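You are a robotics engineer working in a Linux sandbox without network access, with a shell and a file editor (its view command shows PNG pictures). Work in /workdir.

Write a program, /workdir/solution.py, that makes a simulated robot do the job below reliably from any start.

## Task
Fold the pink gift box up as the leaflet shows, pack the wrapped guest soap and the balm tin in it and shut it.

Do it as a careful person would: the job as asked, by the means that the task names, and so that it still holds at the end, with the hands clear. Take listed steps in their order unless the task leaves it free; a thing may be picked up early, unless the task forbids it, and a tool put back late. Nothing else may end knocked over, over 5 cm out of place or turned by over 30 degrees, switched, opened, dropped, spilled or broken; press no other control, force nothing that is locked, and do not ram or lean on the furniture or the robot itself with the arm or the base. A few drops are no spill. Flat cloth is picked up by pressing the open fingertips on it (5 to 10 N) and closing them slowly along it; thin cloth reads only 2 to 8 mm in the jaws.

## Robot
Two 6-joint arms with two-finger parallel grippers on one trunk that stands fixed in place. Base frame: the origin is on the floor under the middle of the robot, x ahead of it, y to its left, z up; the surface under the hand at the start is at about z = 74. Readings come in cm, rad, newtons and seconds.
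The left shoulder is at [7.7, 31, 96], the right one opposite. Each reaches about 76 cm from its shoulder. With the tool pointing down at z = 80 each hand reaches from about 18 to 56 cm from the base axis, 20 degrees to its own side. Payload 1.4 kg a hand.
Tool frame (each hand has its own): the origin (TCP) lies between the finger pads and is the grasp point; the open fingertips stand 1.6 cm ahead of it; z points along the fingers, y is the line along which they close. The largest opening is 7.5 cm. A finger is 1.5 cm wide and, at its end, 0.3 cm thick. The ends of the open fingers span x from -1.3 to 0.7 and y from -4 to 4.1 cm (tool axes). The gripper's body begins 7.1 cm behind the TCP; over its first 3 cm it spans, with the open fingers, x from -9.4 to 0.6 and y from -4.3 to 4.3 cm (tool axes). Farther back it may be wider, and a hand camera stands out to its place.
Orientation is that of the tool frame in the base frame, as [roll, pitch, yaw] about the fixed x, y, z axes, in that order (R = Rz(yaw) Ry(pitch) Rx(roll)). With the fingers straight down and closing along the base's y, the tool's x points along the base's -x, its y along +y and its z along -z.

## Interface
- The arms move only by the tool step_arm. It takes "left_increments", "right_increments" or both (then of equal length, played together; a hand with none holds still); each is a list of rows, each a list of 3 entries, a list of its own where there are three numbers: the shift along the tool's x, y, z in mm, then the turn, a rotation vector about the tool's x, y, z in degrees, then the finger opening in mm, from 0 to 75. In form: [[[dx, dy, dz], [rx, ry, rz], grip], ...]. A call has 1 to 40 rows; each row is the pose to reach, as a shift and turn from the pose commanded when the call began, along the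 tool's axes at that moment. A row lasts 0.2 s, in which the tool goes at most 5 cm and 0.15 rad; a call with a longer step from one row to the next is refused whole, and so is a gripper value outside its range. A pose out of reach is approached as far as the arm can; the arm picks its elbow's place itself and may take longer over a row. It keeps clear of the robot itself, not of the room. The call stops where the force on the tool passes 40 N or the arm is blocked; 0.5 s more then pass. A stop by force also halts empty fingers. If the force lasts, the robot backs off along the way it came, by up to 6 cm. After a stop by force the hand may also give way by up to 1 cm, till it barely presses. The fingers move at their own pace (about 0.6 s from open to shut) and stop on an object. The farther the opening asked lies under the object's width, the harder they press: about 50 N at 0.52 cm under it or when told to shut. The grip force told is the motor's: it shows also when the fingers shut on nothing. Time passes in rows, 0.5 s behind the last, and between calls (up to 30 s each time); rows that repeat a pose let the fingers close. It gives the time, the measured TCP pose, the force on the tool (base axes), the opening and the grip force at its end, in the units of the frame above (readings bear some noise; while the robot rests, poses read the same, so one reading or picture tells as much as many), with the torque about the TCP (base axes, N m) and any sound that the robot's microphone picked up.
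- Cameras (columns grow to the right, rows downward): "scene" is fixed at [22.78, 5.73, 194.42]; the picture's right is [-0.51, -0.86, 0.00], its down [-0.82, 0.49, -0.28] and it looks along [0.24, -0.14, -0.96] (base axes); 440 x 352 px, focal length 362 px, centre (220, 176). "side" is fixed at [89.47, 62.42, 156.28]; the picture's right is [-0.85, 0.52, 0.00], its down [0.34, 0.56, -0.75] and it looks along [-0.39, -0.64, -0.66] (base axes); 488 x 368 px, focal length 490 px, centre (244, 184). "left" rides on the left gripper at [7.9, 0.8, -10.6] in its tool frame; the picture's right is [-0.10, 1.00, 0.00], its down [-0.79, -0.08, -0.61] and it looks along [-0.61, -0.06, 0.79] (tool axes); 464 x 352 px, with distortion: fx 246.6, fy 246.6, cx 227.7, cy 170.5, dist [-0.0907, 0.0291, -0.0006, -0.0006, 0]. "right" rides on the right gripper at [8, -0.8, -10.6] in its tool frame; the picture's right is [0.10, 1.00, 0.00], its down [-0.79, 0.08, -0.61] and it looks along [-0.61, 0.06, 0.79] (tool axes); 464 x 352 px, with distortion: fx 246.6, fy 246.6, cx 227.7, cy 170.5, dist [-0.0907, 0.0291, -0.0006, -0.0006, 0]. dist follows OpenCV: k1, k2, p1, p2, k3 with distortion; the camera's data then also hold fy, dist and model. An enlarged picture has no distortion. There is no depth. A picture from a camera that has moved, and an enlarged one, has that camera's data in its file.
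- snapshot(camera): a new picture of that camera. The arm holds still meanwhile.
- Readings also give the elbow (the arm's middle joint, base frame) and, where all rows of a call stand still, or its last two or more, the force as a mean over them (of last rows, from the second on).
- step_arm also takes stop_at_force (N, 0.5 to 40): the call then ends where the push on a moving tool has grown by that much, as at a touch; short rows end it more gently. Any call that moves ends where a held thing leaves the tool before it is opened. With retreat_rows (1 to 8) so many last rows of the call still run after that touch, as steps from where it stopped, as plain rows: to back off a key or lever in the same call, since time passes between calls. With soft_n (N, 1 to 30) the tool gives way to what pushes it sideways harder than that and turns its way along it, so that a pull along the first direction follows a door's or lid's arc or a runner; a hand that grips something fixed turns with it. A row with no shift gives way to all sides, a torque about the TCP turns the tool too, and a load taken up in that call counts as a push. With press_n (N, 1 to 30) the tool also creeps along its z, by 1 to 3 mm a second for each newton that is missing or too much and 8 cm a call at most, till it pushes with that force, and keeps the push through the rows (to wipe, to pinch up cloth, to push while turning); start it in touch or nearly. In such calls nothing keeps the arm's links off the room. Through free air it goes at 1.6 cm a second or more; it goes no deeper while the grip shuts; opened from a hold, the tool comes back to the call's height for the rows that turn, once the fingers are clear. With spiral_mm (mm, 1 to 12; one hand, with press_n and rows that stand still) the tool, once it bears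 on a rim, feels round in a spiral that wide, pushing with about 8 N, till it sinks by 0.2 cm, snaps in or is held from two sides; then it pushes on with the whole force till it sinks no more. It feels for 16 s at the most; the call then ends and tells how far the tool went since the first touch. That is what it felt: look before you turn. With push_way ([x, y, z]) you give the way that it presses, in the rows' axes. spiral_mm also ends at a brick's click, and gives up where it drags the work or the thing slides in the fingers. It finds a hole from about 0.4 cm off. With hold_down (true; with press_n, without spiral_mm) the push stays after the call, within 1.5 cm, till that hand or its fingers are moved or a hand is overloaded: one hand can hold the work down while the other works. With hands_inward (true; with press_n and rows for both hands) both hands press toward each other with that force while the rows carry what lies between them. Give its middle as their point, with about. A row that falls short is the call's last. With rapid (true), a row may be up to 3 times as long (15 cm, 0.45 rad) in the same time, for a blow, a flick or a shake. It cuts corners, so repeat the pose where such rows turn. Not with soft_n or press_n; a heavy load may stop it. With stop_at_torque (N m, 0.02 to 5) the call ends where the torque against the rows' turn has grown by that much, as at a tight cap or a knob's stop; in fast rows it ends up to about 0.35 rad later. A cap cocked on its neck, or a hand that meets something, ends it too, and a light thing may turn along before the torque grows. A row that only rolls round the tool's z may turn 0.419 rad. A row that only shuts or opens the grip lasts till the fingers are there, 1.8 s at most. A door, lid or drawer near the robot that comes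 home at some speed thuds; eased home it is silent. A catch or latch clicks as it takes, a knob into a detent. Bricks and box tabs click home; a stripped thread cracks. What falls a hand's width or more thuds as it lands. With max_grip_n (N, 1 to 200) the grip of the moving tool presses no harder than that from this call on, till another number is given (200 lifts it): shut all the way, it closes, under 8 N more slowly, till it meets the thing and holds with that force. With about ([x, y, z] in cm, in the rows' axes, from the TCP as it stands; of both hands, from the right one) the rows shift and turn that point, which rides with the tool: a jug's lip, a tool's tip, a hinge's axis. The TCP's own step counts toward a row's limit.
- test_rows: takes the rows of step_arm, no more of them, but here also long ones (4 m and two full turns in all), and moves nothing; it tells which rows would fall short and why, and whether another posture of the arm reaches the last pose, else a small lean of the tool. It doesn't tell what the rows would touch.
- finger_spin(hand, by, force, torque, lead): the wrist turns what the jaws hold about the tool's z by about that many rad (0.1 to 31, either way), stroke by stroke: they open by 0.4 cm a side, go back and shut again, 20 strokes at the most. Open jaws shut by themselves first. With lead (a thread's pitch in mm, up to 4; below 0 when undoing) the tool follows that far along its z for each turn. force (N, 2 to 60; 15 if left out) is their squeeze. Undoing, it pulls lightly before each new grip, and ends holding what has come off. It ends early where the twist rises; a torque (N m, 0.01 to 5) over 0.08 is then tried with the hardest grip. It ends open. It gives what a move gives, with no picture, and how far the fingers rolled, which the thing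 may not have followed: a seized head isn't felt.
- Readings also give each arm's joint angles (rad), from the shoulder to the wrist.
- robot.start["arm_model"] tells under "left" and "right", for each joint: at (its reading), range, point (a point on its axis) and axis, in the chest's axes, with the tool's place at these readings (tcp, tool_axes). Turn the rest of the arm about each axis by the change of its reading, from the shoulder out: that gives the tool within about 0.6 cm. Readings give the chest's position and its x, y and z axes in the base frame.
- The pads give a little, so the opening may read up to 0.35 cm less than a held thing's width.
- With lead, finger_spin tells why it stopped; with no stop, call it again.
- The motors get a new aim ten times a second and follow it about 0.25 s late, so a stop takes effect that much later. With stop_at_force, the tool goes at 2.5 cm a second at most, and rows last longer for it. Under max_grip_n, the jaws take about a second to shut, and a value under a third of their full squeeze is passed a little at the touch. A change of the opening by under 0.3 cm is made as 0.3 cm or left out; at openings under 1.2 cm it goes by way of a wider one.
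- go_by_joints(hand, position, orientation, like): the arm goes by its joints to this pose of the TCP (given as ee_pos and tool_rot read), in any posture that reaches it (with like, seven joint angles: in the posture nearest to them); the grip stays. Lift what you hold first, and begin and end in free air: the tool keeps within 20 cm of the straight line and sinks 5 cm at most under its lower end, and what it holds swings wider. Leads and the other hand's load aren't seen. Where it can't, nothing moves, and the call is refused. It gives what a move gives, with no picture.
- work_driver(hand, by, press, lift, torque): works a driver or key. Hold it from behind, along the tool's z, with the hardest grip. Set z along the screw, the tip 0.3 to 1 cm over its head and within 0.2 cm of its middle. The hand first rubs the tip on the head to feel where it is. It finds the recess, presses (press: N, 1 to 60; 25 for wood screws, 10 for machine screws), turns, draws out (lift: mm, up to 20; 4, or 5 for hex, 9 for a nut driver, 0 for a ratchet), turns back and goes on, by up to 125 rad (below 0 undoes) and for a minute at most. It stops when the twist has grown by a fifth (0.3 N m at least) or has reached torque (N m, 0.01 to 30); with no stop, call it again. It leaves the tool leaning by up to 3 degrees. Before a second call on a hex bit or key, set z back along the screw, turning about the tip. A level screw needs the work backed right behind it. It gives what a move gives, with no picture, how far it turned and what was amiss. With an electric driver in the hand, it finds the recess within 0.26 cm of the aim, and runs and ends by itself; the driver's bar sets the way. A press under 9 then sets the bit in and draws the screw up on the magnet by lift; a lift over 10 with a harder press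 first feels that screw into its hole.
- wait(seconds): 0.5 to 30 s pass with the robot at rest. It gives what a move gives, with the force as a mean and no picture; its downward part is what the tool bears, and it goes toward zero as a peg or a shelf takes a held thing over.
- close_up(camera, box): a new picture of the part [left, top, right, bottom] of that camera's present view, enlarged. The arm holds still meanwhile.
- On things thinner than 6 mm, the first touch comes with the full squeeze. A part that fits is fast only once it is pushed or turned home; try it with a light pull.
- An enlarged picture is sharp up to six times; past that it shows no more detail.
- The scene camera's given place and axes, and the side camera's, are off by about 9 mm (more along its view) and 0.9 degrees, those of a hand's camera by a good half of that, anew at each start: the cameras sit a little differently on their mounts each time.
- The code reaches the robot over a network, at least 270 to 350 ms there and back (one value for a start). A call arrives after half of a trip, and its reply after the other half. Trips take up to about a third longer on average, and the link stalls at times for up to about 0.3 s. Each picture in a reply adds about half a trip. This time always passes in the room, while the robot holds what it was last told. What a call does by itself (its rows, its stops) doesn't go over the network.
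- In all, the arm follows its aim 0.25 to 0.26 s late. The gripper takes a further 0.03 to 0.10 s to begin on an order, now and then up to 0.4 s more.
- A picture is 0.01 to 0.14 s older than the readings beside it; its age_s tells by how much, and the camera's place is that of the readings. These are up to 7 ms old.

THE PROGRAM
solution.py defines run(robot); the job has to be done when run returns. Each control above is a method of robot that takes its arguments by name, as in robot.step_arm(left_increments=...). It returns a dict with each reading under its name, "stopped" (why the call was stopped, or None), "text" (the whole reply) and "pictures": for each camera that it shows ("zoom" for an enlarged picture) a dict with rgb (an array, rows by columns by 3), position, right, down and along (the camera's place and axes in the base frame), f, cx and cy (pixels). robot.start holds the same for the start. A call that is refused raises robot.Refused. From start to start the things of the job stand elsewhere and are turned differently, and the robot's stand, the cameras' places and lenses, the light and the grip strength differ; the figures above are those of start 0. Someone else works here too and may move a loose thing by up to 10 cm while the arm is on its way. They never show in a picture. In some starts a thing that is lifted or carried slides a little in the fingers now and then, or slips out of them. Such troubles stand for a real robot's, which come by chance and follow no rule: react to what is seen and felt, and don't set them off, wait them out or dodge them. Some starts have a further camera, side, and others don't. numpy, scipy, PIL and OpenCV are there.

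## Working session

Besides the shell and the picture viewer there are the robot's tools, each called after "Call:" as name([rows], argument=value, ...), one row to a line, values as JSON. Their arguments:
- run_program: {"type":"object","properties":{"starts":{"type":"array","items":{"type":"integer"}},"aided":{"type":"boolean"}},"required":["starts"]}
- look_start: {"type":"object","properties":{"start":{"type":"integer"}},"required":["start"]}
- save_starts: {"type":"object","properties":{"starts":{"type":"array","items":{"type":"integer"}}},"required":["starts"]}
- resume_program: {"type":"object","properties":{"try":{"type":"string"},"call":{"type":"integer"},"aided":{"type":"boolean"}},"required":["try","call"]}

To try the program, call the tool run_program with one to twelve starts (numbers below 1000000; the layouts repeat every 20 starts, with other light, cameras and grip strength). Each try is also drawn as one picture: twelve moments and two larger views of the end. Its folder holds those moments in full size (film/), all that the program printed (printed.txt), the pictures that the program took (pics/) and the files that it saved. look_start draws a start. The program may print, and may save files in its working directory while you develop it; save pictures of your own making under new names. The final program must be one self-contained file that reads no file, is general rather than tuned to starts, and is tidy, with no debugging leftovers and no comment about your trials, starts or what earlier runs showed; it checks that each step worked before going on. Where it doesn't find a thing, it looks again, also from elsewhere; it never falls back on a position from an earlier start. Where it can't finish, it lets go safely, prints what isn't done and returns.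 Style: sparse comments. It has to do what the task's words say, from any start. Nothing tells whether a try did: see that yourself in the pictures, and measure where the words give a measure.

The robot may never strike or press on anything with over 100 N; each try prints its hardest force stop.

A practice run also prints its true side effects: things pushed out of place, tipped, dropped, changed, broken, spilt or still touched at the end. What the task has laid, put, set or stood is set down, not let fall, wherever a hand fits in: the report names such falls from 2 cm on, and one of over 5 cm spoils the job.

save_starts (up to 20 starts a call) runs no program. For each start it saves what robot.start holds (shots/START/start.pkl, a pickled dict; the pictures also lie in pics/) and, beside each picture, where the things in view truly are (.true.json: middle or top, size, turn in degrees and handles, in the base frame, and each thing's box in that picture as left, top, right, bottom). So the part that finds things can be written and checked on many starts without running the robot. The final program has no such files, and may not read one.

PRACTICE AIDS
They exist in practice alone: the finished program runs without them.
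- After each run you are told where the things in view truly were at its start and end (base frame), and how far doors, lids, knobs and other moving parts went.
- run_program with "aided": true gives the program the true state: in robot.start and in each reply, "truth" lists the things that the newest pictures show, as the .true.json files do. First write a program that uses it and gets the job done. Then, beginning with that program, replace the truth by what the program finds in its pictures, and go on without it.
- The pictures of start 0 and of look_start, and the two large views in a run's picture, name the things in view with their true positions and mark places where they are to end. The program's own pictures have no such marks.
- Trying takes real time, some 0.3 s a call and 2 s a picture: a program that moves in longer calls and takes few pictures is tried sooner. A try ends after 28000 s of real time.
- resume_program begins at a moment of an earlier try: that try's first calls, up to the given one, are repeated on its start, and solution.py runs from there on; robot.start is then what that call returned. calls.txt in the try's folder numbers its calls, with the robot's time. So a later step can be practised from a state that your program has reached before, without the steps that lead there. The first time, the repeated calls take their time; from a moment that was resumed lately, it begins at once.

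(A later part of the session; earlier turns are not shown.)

Call:
run_program(starts=[5,12,13,17], aided=true)

```text
start 5: the program crashed; ended at 9 s after 7 calls; force stops 0; side effects: none; picture: runs/085_start5/film.png
truly, at the start (base frame, cm): pink gift box middle [32.2, -15.2, 74.1], turned -122.0 degrees; wrapped guest soap middle [35.4, 25.9, 75.4], turned -94.0 degrees; pink gift box inside top [32.5, -15.4, 74.3], turned -122.0 degrees; balm tin middle [34.7, 16.5, 75.3], turned -94.0 degrees; pink gift box back wall middle [39.8, -20.1, 74.1], turned to -0.0 degrees (shut 90.0, open 0.0); pink gift box right back ear middle [33.8, -29.3, 74.1], turned to 0.0 degrees (shut 90.0, open 0.0); pink gift box right outer wall middle [25.6, -25.5, 74.1], turned to -0.0 degrees (shut 90.0, open 0.0); pink gift box front wall middle [24.5, -10.4, 74.1], turned to 0.0 degrees (shut 90.0, open 0.0); pink gift box left back ear middle [45.6, -10.7, 74.1], turned to 0.0 degrees (shut 90.0, open 0.0); pink gift box left outer wall middle [38.7, -4.9, 74.1], turned to -0.0 degrees (shut 90.0, open 0.0); pink gift box lid middle [47.3, -24.8, 74.1], turned to -0.0 degrees (shut 90.0, open 0.0); pink gift box right wall top middle [23.6, -28.7, 74.1], turned to 0.0 degrees (shut 90.0, open 0.0); pink gift box right front ear middle [18.7, -19.7, 74.1], turned to -0.0 degrees (shut 90.0, open 0.0); pink gift box right lid wing middle [41.8, -33.5, 74.1], turned to 0.0 degrees (shut 90.0, open 0.0); pink gift box left wall top middle [40.7, -1.7, 74.1], turned to 0.0 degrees (shut 90.0, open 0.0); pink gift box left front ear middle [30.5, -1.1, 74.1], turned to -0.0 degrees (shut 90.0, open 0.0)
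truly, at the end (base frame, cm): pink gift box middle [32.2, -15.2, 74.1], turned -122.0 degrees; wrapped guest soap middle [35.4, 25.9, 75.4], turned -94.0 degrees; pink gift box inside top [32.5, -15.4, 74.3], turned -122.0 degrees; balm tin middle [34.7, 16.5, 75.3], turned -94.0 degrees; pink gift box right outer wall middle [25.6, -25.5, 74.1], turned to -0.0 degrees (shut 90.0, open 0.0); pink gift box right wall top middle [23.6, -28.7, 74.1], turned to 0.0 degrees (shut 90.0, open 0.0); pink gift box right back ear middle [33.8, -29.3, 74.1], turned to 0.0 degrees (shut 90.0, open 0.0); pink gift box right front ear middle [18.7, -19.7, 74.1], turned to -0.0 degrees (shut 90.0, open 0.0); pink gift box right inner wall middle [21.6, -31.8, 74.1], turned to 0.0 degrees (shut 90.0, open 0.0); pink gift box back wall middle [39.8, -20.1, 74.1], turned to -0.0 degrees (shut 90.0, open 0.0); pink gift box front wall middle [24.5, -10.4, 74.1], turned to 0.0 degrees (shut 90.0, open 0.0); pink gift box right lid wing middle [41.8, -33.5, 74.1], turned to 0.0 degrees (shut 90.0, open 0.0); pink gift box lid middle [47.3, -24.8, 74.1], turned to -0.0 degrees (shut 90.0, open 0.0); pink gift box left outer wall middle [38.7, -4.9, 74.1], turned to -0.0 degrees (shut 90.0, open 0.0); pink gift box left back ear middle [45.6, -10.7, 74.1], turned to 0.0 degrees (shut 90.0, open 0.0); pink gift box left front ear middle [30.5, -1.1, 74.1], turned to -0.0 degrees (shut 90.0, open 0.0)
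truly, parts that move: pink gift box back wall turns from 90 (shut) to 0 (open) degrees: -0 at the start, -0 to -0 on the way, -0 at the end; pink gift box right back ear turns from 90 (shut) to 0 (open) degrees: 0 at the start, 0 to 0 on the way, 0 at the end; pink gift box right outer wall turns from 90 (shut) to 0 (open) degrees: -0 at the start, -0 to -0 on the way, -0 at the end; pink gift box front wall turns from 90 (shut) to 0 (open) degrees: 0 at the start, 0 to 0 on the way, 0 at the end; pink gift box left back ear turns from 90 (shut) to 0 (open) degrees: 0 at the start, 0 to 0 on the way, 0 at the end; pink gift box left outer wall turns from 90 (shut) to 0 (open) degrees: -0 at the start, -0 to -0 on the way, -0 at the end; pink gift box lid turns from 90 (shut) to 0 (open) degrees: -0 at the start, -0 to -0 on the way, -0 at the end; pink gift box right wall top turns from 90 (shut) to 0 (open) degrees: 0 at the start, 0 to 0 on the way, 0 at the end
Traceback (most recent call last):
  File "solution.py", line 2516, in run
    def run(robot): finish(fresh(robot))
                           ~~~~~^^^^^^^
  File "solution.py", line 2504, in fresh
    globals()['Table'] = Tab; blank, table = survey(rig); globals()['Table'] = T0
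                                             ~~~~~~^^^^^
  File "solution.py", line 2343, in survey
    blank = Calibration(rig).run()
  File "solution.py", line 1043, in run
    if good < 3 and self.has_moved(centre):
                    ~~~~~~~~~~~~~~^^^^^^^^
  File "solution.py", line 1056, in has_moved
    state = Tracker([self.rig.look_down(centre, 70)], self.blank, self.blank, []).run()
  File "solution.py", line 666, in run
    state[top] = state[inner] = (state[top] + state[inner]) / 2
                                 ~~~~~^^^^^
KeyError: 'topL'

start 12: the program crashed; ended at 11 s after 7 calls; force stops 0; side effects: none; picture: runs/085_start12/film.png
truly, at the start (base frame, cm): pink gift box middle [24.0, -5.3, 74.1], turned -121.0 degrees; wrapped guest soap middle [25.5, 30.8, 75.4], turned 6.0 degrees; pink gift box inside top [24.4, -5.5, 74.3], turned -121.0 degrees; balm tin middle [34.9, 31.8, 75.3], turned 6.0 degrees; pink gift box left outer wall middle [30.3, 5.2, 74.1], turned to -0.0 degrees (shut 90.0, open 0.0); pink gift box back wall middle [31.8, -10.0, 74.1], turned to -0.0 degrees (shut 90.0, open 0.0); pink gift box left back ear middle [37.3, -0.5, 74.1], turned to 0.0 degrees (shut 90.0, open 0.0); pink gift box front wall middle [16.3, -0.6, 74.1], turned to 0.0 degrees (shut 90.0, open 0.0); pink gift box left wall top middle [32.3, 8.4, 74.1], turned to 0.0 degrees (shut 90.0, open 0.0); pink gift box left front ear middle [22.1, 8.7, 74.1], turned to -0.0 degrees (shut 90.0, open 0.0); pink gift box left inner wall middle [34.2, 11.6, 74.1], turned to 0.0 degrees (shut 90.0, open 0.0); pink gift box right outer wall middle [17.7, -15.8, 74.1], turned to -0.0 degrees (shut 90.0, open 0.0); bamboo tray middle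 [29.7, 31.3, 74.6], turned 6.0 degrees; pink gift box right back ear middle [26.0, -19.3, 74.1], turned to 0.0 degrees (shut 90.0, open 0.0); pink gift box lid middle [39.4, -14.5, 74.1], turned to -0.0 degrees (shut 90.0, open 0.0); pink gift box left lid wing middle [44.6, -5.8, 74.1], turned to 0.0 degrees (shut 90.0, open 0.0)
truly, at the end (base frame, cm): pink gift box middle [24.0, -5.3, 74.1], turned -121.0 degrees; wrapped guest soap middle [25.5, 30.8, 75.4], turned 6.0 degrees; pink gift box inside top [24.4, -5.5, 74.3], turned -121.0 degrees; balm tin middle [34.9, 31.8, 75.3], turned 6.0 degrees; pink gift box right outer wall middle [17.7, -15.8, 74.1], turned to -0.0 degrees (shut 90.0, open 0.0); pink gift box right wall top middle [15.8, -19.0, 74.1], turned to -0.0 degrees (shut 90.0, open 0.0); pink gift box right back ear middle [26.0, -19.3, 74.1], turned to 0.0 degrees (shut 90.0, open 0.0); pink gift box back wall middle [31.8, -10.0, 74.1], turned to -0.0 degrees (shut 90.0, open 0.0); pink gift box front wall middle [16.3, -0.6, 74.1], turned to 0.0 degrees (shut 90.0, open 0.0); pink gift box right inner wall middle [13.9, -22.1, 74.1], turned to 0.0 degrees (shut 90.0, open 0.0); pink gift box right lid wing middle [34.1, -23.3, 74.1], turned to 0.0 degrees (shut 90.0, open 0.0); pink gift box lid middle [39.4, -14.5, 74.1], turned to -0.0 degrees (shut 90.0, open 0.0); pink gift box left outer wall middle [30.3, 5.2, 74.1], turned to -0.0 degrees (shut 90.0, open 0.0); pink gift box left back ear middle [37.3, -0.5, 74.1], turned to 0.0 degrees (shut 90.0, open 0.0); pink gift box left front ear middle [22.1, 8.7, 74.1], turned to -0.0 degrees (shut 90.0, open 0.0); pink gift box left wall top middle [32.3, 8.4, 74.1], turned to 0.0 degrees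 (shut 90.0, open 0.0)
truly, parts that move: pink gift box left outer wall turns from 90 (shut) to 0 (open) degrees: -0 at the start, -0 to -0 on the way, -0 at the end; pink gift box back wall turns from 90 (shut) to 0 (open) degrees: -0 at the start, -0 to -0 on the way, -0 at the end; pink gift box left back ear turns from 90 (shut) to 0 (open) degrees: 0 at the start, 0 to 0 on the way, 0 at the end; pink gift box front wall turns from 90 (shut) to 0 (open) degrees: 0 at the start, 0 to 0 on the way, 0 at the end; pink gift box left wall top turns from 90 (shut) to 0 (open) degrees: 0 at the start, 0 to 0 on the way, 0 at the end; pink gift box left front ear turns from 90 (shut) to 0 (open) degrees: -0 at the start, -0 to -0 on the way, -0 at the end; pink gift box left inner wall turns from 90 (shut) to 0 (open) degrees: 0 at the start, 0 to 0 on the way, 0 at the end; pink gift box right outer wall turns from 90 (shut) to 0 (open) degrees: -0 at the start, -0 to -0 on the way, -0 at the end
Traceback (most recent call last):
  File "solution.py", line 2516, in run
    def run(robot): finish(fresh(robot))
                           ~~~~~^^^^^^^
  File "solution.py", line 2504, in fresh
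    globals()['Table'] = Tab; blank, table = survey(rig); globals()['Table'] = T0
                                             ~~~~~~^^^^^
  File "solution.py", line 2343, in survey
    blank = Calibration(rig).run()
  File "solution.py", line 1043, in run
    if good < 3 and self.has_moved(centre):
                    ~~~~~~~~~~~~~~^^^^^^^^
  File "solution.py", line 1056, in has_moved
    state = Tracker([self.rig.look_down(centre, 70)], self.blank, self.blank, []).run()
  File "solution.py", line 666, in run
    state[top] = state[inner] = (state[top] + state[inner]) / 2
                                 ~~~~~^^^^^
KeyError: 'topL'

start 13: the program crashed; ended at 8 s after 7 calls; force stops 0; side effects: none; picture: runs/085_start13/film.png
truly, at the start (base frame, cm): pink gift box middle [33.6, -28.9, 74.1], turned -63.0 degrees; wrapped guest soap middle [36.8, 8.2, 75.4], turned -23.0 degrees; pink gift box inside top [34.0, -28.7, 74.3], turned -63.0 degrees; balm tin middle [45.5, 4.5, 75.3], turned -23.0 degrees; pink gift box front wall middle [25.6, -32.9, 74.1], turned to 0.0 degrees (shut 90.0, open 0.0); pink gift box left front ear middle [20.7, -23.0, 74.1], turned to -0.0 degrees (shut 90.0, open 0.0); pink gift box left outer wall middle [28.1, -17.9, 74.1], turned to -0.0 degrees (shut 90.0, open 0.0); pink gift box left wall top middle [26.5, -14.6, 74.1], turned to -0.0 degrees (shut 90.0, open 0.0); pink gift box back wall middle [41.7, -24.8, 74.1], turned to -0.0 degrees (shut 90.0, open 0.0); pink gift box right front ear middle [30.6, -42.7, 74.1], turned to -0.0 degrees (shut 90.0, open 0.0); pink gift box left back ear middle [36.7, -15.0, 74.1], turned to 0.0 degrees (shut 90.0, open 0.0); pink gift box right outer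 wall middle [39.1, -39.8, 74.1], turned to -0.0 degrees (shut 90.0, open 0.0); pink gift box left inner wall middle [24.8, -11.3, 74.1], turned to 0.0 degrees (shut 90.0, open 0.0); pink gift box right back ear middle [46.5, -34.7, 74.1], turned to 0.0 degrees (shut 90.0, open 0.0); pink gift box right wall top middle [40.8, -43.2, 74.1], turned to 0.0 degrees (shut 90.0, open 0.0); pink gift box lid middle [49.7, -20.8, 74.1], turned to -0.0 degrees (shut 90.0, open 0.0)
truly, at the end (base frame, cm): pink gift box middle [33.6, -28.9, 74.1], turned -63.0 degrees; wrapped guest soap middle [36.8, 8.2, 75.4], turned -23.0 degrees; pink gift box inside top [34.0, -28.7, 74.3], turned -63.0 degrees; balm tin middle [45.5, 4.5, 75.3], turned -23.0 degrees; pink gift box front wall middle [25.6, -32.9, 74.1], turned to 0.0 degrees (shut 90.0, open 0.0); pink gift box left front ear middle [20.7, -23.0, 74.1], turned to -0.0 degrees (shut 90.0, open 0.0); pink gift box right front ear middle [30.6, -42.7, 74.1], turned to -0.0 degrees (shut 90.0, open 0.0); pink gift box left outer wall middle [28.1, -17.9, 74.1], turned to -0.0 degrees (shut 90.0, open 0.0); pink gift box right outer wall middle [39.1, -39.8, 74.1], turned to -0.0 degrees (shut 90.0, open 0.0); pink gift box back wall middle [41.7, -24.8, 74.1], turned to -0.0 degrees (shut 90.0, open 0.0); pink gift box left wall top middle [26.5, -14.6, 74.1], turned to -0.0 degrees (shut 90.0, open 0.0); pink gift box right wall top middle [40.8, -43.2, 74.1], turned to 0.0 degrees (shut 90.0, open 0.0); pink gift box left back ear middle [36.7, -15.0, 74.1], turned to 0.0 degrees (shut 90.0, open 0.0); pink gift box right back ear middle [46.5, -34.7, 74.1], turned to 0.0 degrees (shut 90.0, open 0.0); pink gift box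 left inner wall middle [24.8, -11.3, 74.1], turned to 0.0 degrees (shut 90.0, open 0.0); pink gift box right inner wall middle [42.5, -46.4, 74.1], turned to 0.0 degrees (shut 90.0, open 0.0)
truly, parts that move: pink gift box front wall turns from 90 (shut) to 0 (open) degrees: 0 at the start, 0 to 0 on the way, 0 at the end; pink gift box left front ear turns from 90 (shut) to 0 (open) degrees: -0 at the start, -0 to -0 on the way, -0 at the end; pink gift box left outer wall turns from 90 (shut) to 0 (open) degrees: -0 at the start, -0 to -0 on the way, -0 at the end; pink gift box left wall top turns from 90 (shut) to 0 (open) degrees: -0 at the start, -0 to -0 on the way, -0 at the end; pink gift box back wall turns from 90 (shut) to 0 (open) degrees: -0 at the start, -0 to -0 on the way, -0 at the end; pink gift box right front ear turns from 90 (shut) to 0 (open) degrees: -0 at the start, -0 to -0 on the way, -0 at the end; pink gift box left back ear turns from 90 (shut) to 0 (open) degrees: 0 at the start, 0 to 0 on the way, 0 at the end; pink gift box right outer wall turns from 90 (shut) to 0 (open) degrees: -0 at the start, -0 to -0 on the way, -0 at the end
Traceback (most recent call last):
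  File "solution.py", line 2516, in run
    def run(robot): finish(fresh(robot))
                           ~~~~~^^^^^^^
  File "solution.py", line 2504, in fresh
    globals()['Table'] = Tab; blank, table = survey(rig); globals()['Table'] = T0
                                             ~~~~~~^^^^^
  File "solution.py", line 2343, in survey
    blank = Calibration(rig).run()
  File "solution.py", line 1043, in run
    if good < 3 and self.has_moved(centre):
                    ~~~~~~~~~~~~~~^^^^^^^^
  File "solution.py", line 1056, in has_moved
    state = Tracker([self.rig.look_down(centre, 70)], self.blank, self.blank, []).run()
  File "solution.py", line 666, in run
    state[top] = state[inner] = (state[top] + state[inner]) / 2
                                 ~~~~~^^^^^
KeyError: 'topL'

start 17: the program crashed; ended at 10 s after 7 calls; force stops 0; side effects: none; picture: runs/085_start17/film.png
truly, at the start (base frame, cm): pink gift box middle [27.7, -22.4, 74.1], turned -54.0 degrees; wrapped guest soap middle [33.1, 11.9, 75.4], turned 133.0 degrees; pink gift box inside top [28.0, -22.1, 74.3], turned -54.0 degrees; balm tin middle [26.7, 18.8, 75.3], turned 133.0 degrees; bamboo tray middle [30.2, 15.0, 74.6], turned 133.0 degrees; pink gift box left lid wing middle [36.2, -3.6, 74.1], turned to 0.0 degrees (shut 90.0, open 0.0); pink gift box left back ear middle [28.5, -8.2, 74.1], turned to 0.0 degrees (shut 90.0, open 0.0); pink gift box right outer wall middle [34.9, -32.3, 74.1], turned to -0.0 degrees (shut 90.0, open 0.0); pink gift box front wall middle [20.4, -27.7, 74.1], turned to 0.0 degrees (shut 90.0, open 0.0); pink gift box right front ear middle [27.0, -36.5, 74.1], turned to -0.0 degrees (shut 90.0, open 0.0); pink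 gift box back wall middle [35.0, -17.1, 74.1], turned to -0.0 degrees (shut 90.0, open 0.0); pink gift box right wall top middle [37.1, -35.3, 74.1], turned to 0.0 degrees (shut 90.0, open 0.0); pink gift box right back ear middle [41.4, -26.0, 74.1], turned to 0.0 degrees (shut 90.0, open 0.0); pink gift box left inner wall middle [16.2, -6.5, 74.1], turned to 0.0 degrees (shut 90.0, open 0.0); pink gift box left wall top middle [18.3, -9.5, 74.1], turned to 0.0 degrees (shut 90.0, open 0.0); pink gift box right inner wall middle [39.3, -38.3, 74.1], turned to 0.0 degrees (shut 90.0, open 0.0)
truly, at the end (base frame, cm): pink gift box middle [27.7, -22.4, 74.1], turned -54.0 degrees; wrapped guest soap middle [33.1, 11.9, 75.4], turned 133.0 degrees; pink gift box inside top [28.0, -22.1, 74.3], turned -54.0 degrees; balm tin middle [26.7, 18.8, 75.3], turned 133.0 degrees; pink gift box front wall middle [20.4, -27.7, 74.1], turned to 0.0 degrees (shut 90.0, open 0.0); pink gift box right outer wall middle [34.9, -32.3, 74.1], turned to -0.0 degrees (shut 90.0, open 0.0); pink gift box back wall middle [35.0, -17.1, 74.1], turned to -0.0 degrees (shut 90.0, open 0.0); pink gift box right front ear middle [27.0, -36.5, 74.1], turned to -0.0 degrees (shut 90.0, open 0.0); pink gift box left outer wall middle [20.5, -12.5, 74.1], turned to -0.0 degrees (shut 90.0, open 0.0); pink gift box right back ear middle [41.4, -26.0, 74.1], turned to 0.0 degrees (shut 90.0, open 0.0); pink gift box right wall top middle [37.1, -35.3, 74.1], turned to 0.0 degrees (shut 90.0, open 0.0); pink gift box left front ear middle [14.0, -18.7, 74.1], turned to -0.0 degrees (shut 90.0, open 0.0); pink gift box left back ear middle [28.5, -8.2, 74.1], turned to 0.0 degrees (shut 90.0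, open 0.0); pink gift box left wall top middle [18.3, -9.5, 74.1], turned to 0.0 degrees (shut 90.0, open 0.0); pink gift box right inner wall middle [39.3, -38.3, 74.1], turned to 0.0 degrees (shut 90.0, open 0.0); pink gift box lid middle [42.2, -11.8, 74.1], turned to -0.0 degrees (shut 90.0, open 0.0)
truly, parts that move: pink gift box left lid wing turns from 90 (shut) to 0 (open) degrees: 0 at the start, 0 to 0 on the way, 0 at the end; pink gift box left back ear turns from 90 (shut) to 0 (open) degrees: 0 at the start, 0 to 0 on the way, 0 at the end; pink gift box right outer wall turns from 90 (shut) to 0 (open) degrees: -0 at the start, -0 to -0 on the way, -0 at the end; pink gift box front wall turns from 90 (shut) to 0 (open) degrees: 0 at the start, 0 to 0 on the way, 0 at the end; pink gift box right front ear turns from 90 (shut) to 0 (open) degrees: -0 at the start, -0 to -0 on the way, -0 at the end; pink gift box back wall turns from 90 (shut) to 0 (open) degrees: -0 at the start, -0 to -0 on the way, -0 at the end; pink gift box right wall top turns from 90 (shut) to 0 (open) degrees: 0 at the start, 0 to 0 on the way, 0 at the end; pink gift box right back ear turns from 90 (shut) to 0 (open) degrees: 0 at the start, 0 to 0 on the way, 0 at the end
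Traceback (most recent call last):
  File "solution.py", line 2516, in run
    def run(robot): finish(fresh(robot))
                           ~~~~~^^^^^^^
  File "solution.py", line 2504, in fresh
    globals()['Table'] = Tab; blank, table = survey(rig); globals()['Table'] = T0
                                             ~~~~~~^^^^^
  File "solution.py", line 2343, in survey
    blank = Calibration(rig).run()
  File "solution.py", line 1043, in run
    if good < 3 and self.has_moved(centre):
                    ~~~~~~~~~~~~~~^^^^^^^^
  File "solution.py", line 1056, in has_moved
    state = Tracker([self.rig.look_down(centre, 70)], self.blank, self.blank, []).run()
  File "solution.py", line 666, in run
    state[top] = state[inner] = (state[top] + state[inner]) / 2
                                 ~~~~~^^^^^
KeyError: 'topL'
```

```bash
cd /workdir && wc -l src/*.py && cat src/35_track.py
```

```text
    90 src/10_geom.py
   114 src/20_box.py
   275 src/30_vision.py
   202 src/35_track.py
   193 src/40_arm.py
   247 src/50_rig.py
   199 src/55_plan.py
   362 src/60_moves.py
   330 src/70_job.py
   324 src/80_steps.py
    23 src/90_run.py
  2359 total
# ---------------------------------------------------------------- seeing the box in any state of folding

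def make_creases():
    """For each point of the rim, the panel whose crease it lies on; 0 for a cut edge."""
    crease = np.zeros(len(RIM_PANEL), int)
    for i, (parent, pivot, axis, outline) in list(enumerate(PANELS.values()))[1:]:
        along, across = np.array(axis), np.array([-axis[1], axis[0]])
        ends = [p @ along for p in np.array(outline) if abs((p - pivot) @ across) < 0.01]
        crease[np.isin(RIM_PANEL, (i, NAMES.index(parent))) & (abs((RIM_UV - pivot) @ across) < 0.01)
               & (RIM_UV @ along > min(ends) - 0.1) & (RIM_UV @ along < max(ends) + 0.1)] = i
    return crease


RIM_CREASE = make_creases()
EDGE = np.nonzero((RIM_CREASE != RIM_PANEL) | (RIM_PANEL == 0))[0]


class Sight:
    """What a view tells about the box: where card is, and how sharply the picture changes across any line."""

    def __init__(self, view, clutter):
        self.view, self.start = view, view.T
        R, G, B = cv2.split(cv2.GaussianBlur(np.float32(view.rgb), (0, 0), 0.7) + 12)
        red, clear = np.log(R / G), view.hidden == 0
        gate = np.clip((np.log(B / G) + 0.3) / 0.15, 0, 1) * np.clip((0.95 - red) / 0.2, 0, 1) * np.clip((R - B) / 6, 0, 1)
        card = cv2.morphologyEx(np.clip((red - 0.12) / 0.14, 0, 1) * gate, cv2.MORPH_CLOSE, disc(1))
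        outlines = cv2.findContours(np.uint8(card > 0.5), cv2.RETR_EXTERNAL, cv2.CHAIN_APPROX_SIMPLE)[0]
        enclosed = cv2.drawContours(np.zeros_like(card), outlines, -1, 1, -1)
        self.evidence = np.maximum(2 * card - 1, enclosed - 1) * np.clip((R - 30) / 20, 0, 1) * clear
        self.evidence[clutter & (self.evidence > 0)] = 0
        dx, dy = (cv2.Sobel(np.dstack([np.log(R + 10), 1.5 * red]), -1, *d, scale=1 / 8) for d in ((1, 0), (0, 1)))
        near = cv2.dilate(card, disc(2)) * cv2.erode(np.uint8(clear), disc(1))
        relief = np.dstack([(a * b).sum(2) for a, b in ((dx, dx), (dx, dy), (dy, dy))])
        relief *= (near / (relief[..., 0] + relief[..., 2] + 0.04 ** 2))[..., None]
        self.fine, self.wide = (cv2.GaussianBlur(relief, (0, 0), blur) for blur in (0.8, 2.0))

    @staticmethod
    def across(relief, px, normal):
        xx, xy, yy = np.moveaxis(sample(relief, px), -1, 0)
        return xx * normal[..., 0] ** 2 + 2 * xy * normal[..., 0] * normal[..., 1] + yy * normal[..., 1] ** 2

    def edges(self, state, which):
        """For many states, the rim's points in their panels and in the picture, their normals and their visible lengths."""
        view, frames, panel = self.view, panel_frames(state).reshape(-1, len(NAMES), 4, 4), RIM_PANEL[which]
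        eyes = (inv(frames) @ view.T[:, 3])[..., :3]
        uv, out, eye = RIM_UV[which], RIM_OUT[which], eyes[:, panel]
        cut_shows = (np.sum((eye[..., :2] - uv) * out, -1) > 0) & (RIM_CREASE[which] == 0)
        local = np.dstack([uv + 0 * eye[..., :2], np.where(cut_shows, 0, np.sign(eye[..., 2]) * CARD / 2)])
        axes = frames[:, panel, :3]
        points = np.sum(axes[..., :3] * local[:, :, None], -1) + axes[..., 3]
        px = view.project(points)
        along = view.project(points + 0.05 * (axes[..., 1] * out[:, :1] - axes[..., 0] * out[:, 1:])) - px
        length = norm(along, axis=-1) + 1e-9
        rays, shown = np.float32(np.swapaxes(points - view.T[:3, 3], 1, 2)), view.shows(points)
        short = 1 - 0.35 / norm(rays, axis=1)
        for i, (normals, limits) in enumerate(BOUNDS):
            d, e = np.float32(np.swapaxes(frames[:, i, :3, :3], 1, 2)) @ rays, np.float32(eyes[:, i, :, None])
            t = -e[:, 2] / (d[:, 2] + 1e-9)
            beyond = np.float32(normals) @ (e[:, :2] + t[:, None] * d[:, :2]) - np.float32(limits)[:, None]
            shown &= (beyond.max(1) > 0.1) | (t < 0) | (t > short) | (panel == i) | (RIM_CREASE[which] == i) & (i > 0)
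        fold = np.sum(axes[..., 2] * frames[..., :3, 2][:, RIM_CREASE[which]], -1)
        sharp = np.where(RIM_CREASE[which] > 0, np.clip(0.9 - fold, 0, 0.5), 1)
        return local, px, along[..., ::-1] * (1, -1) / length[..., None], 10 * length * shown * sharp

    def shadow(self, corners):
        """The pixels that panels with these corners cover."""
        mask = np.zeros(self.evidence.shape, np.uint8)
        for outline in np.split(np.int32(8 * self.view.project(corners).clip(-2000, 2000)), CORNER_SPLITS):
            cv2.fillConvexPoly(mask, outline, 1, shift=3)
        return mask

    def score(self, state):
        """How well each of many states agrees with the picture."""
        _, px, normal, length = self.edges(state, EDGE[::2])
        sharp = np.minimum(self.across(self.wide, px, normal), 0.55)
        cover = [cv2.sumElems(self.evidence * self.shadow(corners))[0] for corners in all_corners(state)]
        return 2 * np.sum(length * (sharp - 0.25), 1) / 0.3 + np.array(cover) / 4

    def match(self, state, reach):
        """Pairs the edges that should show with those found; returns their misfit, as a function, and their weights."""
        local, px, normal, length = (a[0] for a in self.edges(state, EDGE))
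        keep = (length > 0.3) | (length == length.max())
        panel, local, px, normal = RIM_PANEL[EDGE][keep], local[keep], px[keep], normal[keep]
        steps = np.arange(-reach - 1, reach + 2)
        sharp = self.across(self.fine, px[:, None] + steps[:, None] * normal[:, None], normal[:, None])
        best = steps[np.argmax(sharp * (1 - 0.5 * (steps / (reach + 1)) ** 2), 1)]
        peak = np.maximum(sharp - 0.5 * sharp.max(1, keepdims=True), 0) * (abs(steps - best[:, None]) <= 3) + 1e-9
        seen = px + (peak @ steps / peak.sum(1))[:, None] * normal

        def error(frames, x):
            return np.sum((self.view.project(place_points(frames, panel, local), self.start @ nudge(x)) - seen) * normal, 1)

        return error, np.clip(sharp.max(1) / 0.4 - 0.4, 0, 1) * np.minimum(length[keep] / 4, 1)


CORNER_PANEL = np.repeat(np.arange(len(NAMES)), [len(outline) for outline in OUTLINES])
CORNER_SPLITS = np.nonzero(np.diff(CORNER_PANEL))[0] + 1


def all_corners(state):
    frames = panel_frames(state).reshape(-1, len(NAMES), 4, 4)[:, CORNER_PANEL, :3]
    return np.sum(frames[..., :3] * np.concatenate(OUTLINES)[:, None], -1) + frames[..., 3]


class Tracker:
    """Finds the state of the box in a view from above and others, given the last one seen and the one expected."""

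    def __init__(self, views, seen, expected, free, table=None):
        self.sights = [Sight(view, table.covers(view) if table else False) for view in views]
        self.seen, self.expected, self.free = seen, expected, free
        self.slips = np.zeros((len(views), 6))

    def best(self, states):
        score = sum(sight.score(states) for sight in self.sights)
        for name in self.free:
            odd = np.minimum(abs(states[name] - self.expected[name]), 3 + abs(states[name] - self.seen[name]))
            score = score - 8 * np.log1p((odd / 8) ** 2)
        i = np.argmax(score)
        return score[i], {key: float(value[i] if np.ndim(value) else value) for key, value in states.items()}

    def slide(self, state, yaws, reach):
        """The state moved to where its shadow covers the card seen from above best."""
        sight, floor = self.sights[0], box_axes(state)[:3, 3]
        evidence, best = cv2.resize(sight.evidence, None, fx=0.25, fy=0.25, interpolation=cv2.INTER_AREA), (-np.inf,)
        pad = int(reach * sight.view.f / sight.view.depth(floor) / 4) + 1
        evidence = cv2.copyMakeBorder(evidence, *[pad] * 4, cv2.BORDER_CONSTANT, value=-0.2)
        for yaw, corners in zip(yaws, all_corners({**state, 'yaw': yaws})):
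            shape = cv2.resize(np.float32(sight.shadow(corners)), None, fx=0.25, fy=0.25, interpolation=cv2.INTER_AREA)
            _, top, _, at = cv2.minMaxLoc(cv2.matchTemplate(evidence, shape, cv2.TM_CCORR))
            best = max(best, (top - 0.2 * abs(yaw - state['yaw']), yaw, at))
        x, y, _ = sight.view.on_plane(sight.view.project(floor) + 4 * (np.array(best[2]) - pad), TABLE)[0]
        return {**state, 'x': x, 'y': y, 'yaw': best[1]}

    def scan(self, state, names):
        for name in names:
            low = -4 if name in ('front', 'back', 'outerL', 'outerR') else -28
            state = self.best({**state, name: np.r_[state[name], np.arange(low, 112, 7)]})[1]
        return state

    def scan_chains(self, state, changed):
        """Tries all shapes of a side that was rolled, and of the lid with its tuck."""
        first, second, _ = cuboid(range(0, 91, 10), range(0, 101, 10), (0,)).T
        for root, *rest in ('outerL', 'topL', 'innerL'), ('outerR', 'topR', 'innerR'), ('lid', 'tuck'):
            if set(rest) & set(changed):
                state = self.best({**state, root: np.r_[state[root], first], **{name: np.r_[state[name], second] for name in rest}})[1]
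        return state

    def refine(self, state, reaches):
        keys, start = [*PLACE, *self.free], state
        sigma = np.r_[3, 3, 10, [10] * len(self.free), [0.02] * 3, [0.0002] * 3, ([0.3] * 3 + [0.012] * 3) * (len(self.sights) - 1)]
        x = np.r_[np.zeros(len(keys)), self.slips.ravel()]

        def unpack(x):
            return {**start, **{key: start[key] + d for key, d in zip(keys, x)}}, x[len(keys):].reshape(-1, 6)

        def error(x):
            state, slips = unpack(x)
            frames = panel_frames(state)
            return np.concatenate([error(frames, slip) for error, slip in zip(errors, slips)])

        for reach in reaches:
            errors, weights = zip(*(sight.match(state, reach) for sight in self.sights))
            x, _ = robust_fit(error, np.concatenate(weights), x, sigma, 0.4 + reach / 4, 1)
            state, self.slips = unpack(x)
            for sight, slip in zip(self.sights, self.slips):
                sight.view.T = sight.start @ nudge(slip)
        return state

    def scan_place(self, state, size):
        steps = np.r_[cuboid(range(-2, 3), range(-2, 3), (0,)), cuboid(range(-1, 2), range(-1, 2), (-4, 4))] * size
        return self.best({**state, **{key: state[key] + d for key, d in zip(PLACE, steps.T)}})[1]

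    def run(self):
        seen, expected = self.seen, self.expected
        changed = [name for name in self.free if abs(expected[name] - seen[name]) > 8]
        yaws = np.arange(min(seen['yaw'], expected['yaw']) - 36, max(seen['yaw'], expected['yaw']) + 37, 3)
        starts = []
        for state in [expected] + [{**expected, **{name: seen[name] for name in changed}}] * bool(changed):
            moved = self.slide(state, yaws, 25)
            starts += [state, self.slide(moved, moved['yaw'] + np.arange(-3, 3.1, 1), 3)]
        state = self.best({key: np.array([start[key] for start in starts]) for key in expected})[1]
        for size, reaches in (0.9, (7, 4)), (0.5, (4, 3)):
            state = self.scan(self.scan_chains(self.scan_place(state, size), changed), self.free)
            state = self.refine(self.scan_place(state, size / 2), reaches)
        for top, inner in ('topL', 'innerL'), ('topR', 'innerR'):
            state[top] = state[inner] = (state[top] + state[inner]) / 2
        flat = ['floor']
        for name in self.free:
            if PANELS[name][0] in flat and state[name] < 10:
                flat.append(name)
        self.free = [name for name in self.free if name not in flat]
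        return self.refine({**state, **dict.fromkeys(flat[1:], 0.0)}, (3,)) if flat[1:] else state

    def misfit(self, state):
        """How much of the card seen from above is at odds with the state, as a share of all."""
        sight = self.sights[0]
        shadow, card = sight.shadow(all_corners(state)[0]), sight.evidence > 0.5
        card &= np.any([blob for blob in blobs(cv2.erode(np.uint8(card), disc(2)), 200) if shadow[blob].any()] + [shadow], 0)
        odd = (sight.evidence < -0.5) & (cv2.erode(shadow, disc(2)) > 0) | card & (cv2.dilate(shadow, disc(3)) == 0)
        return (odd.sum() + 100) / (card.sum() + 100)
```

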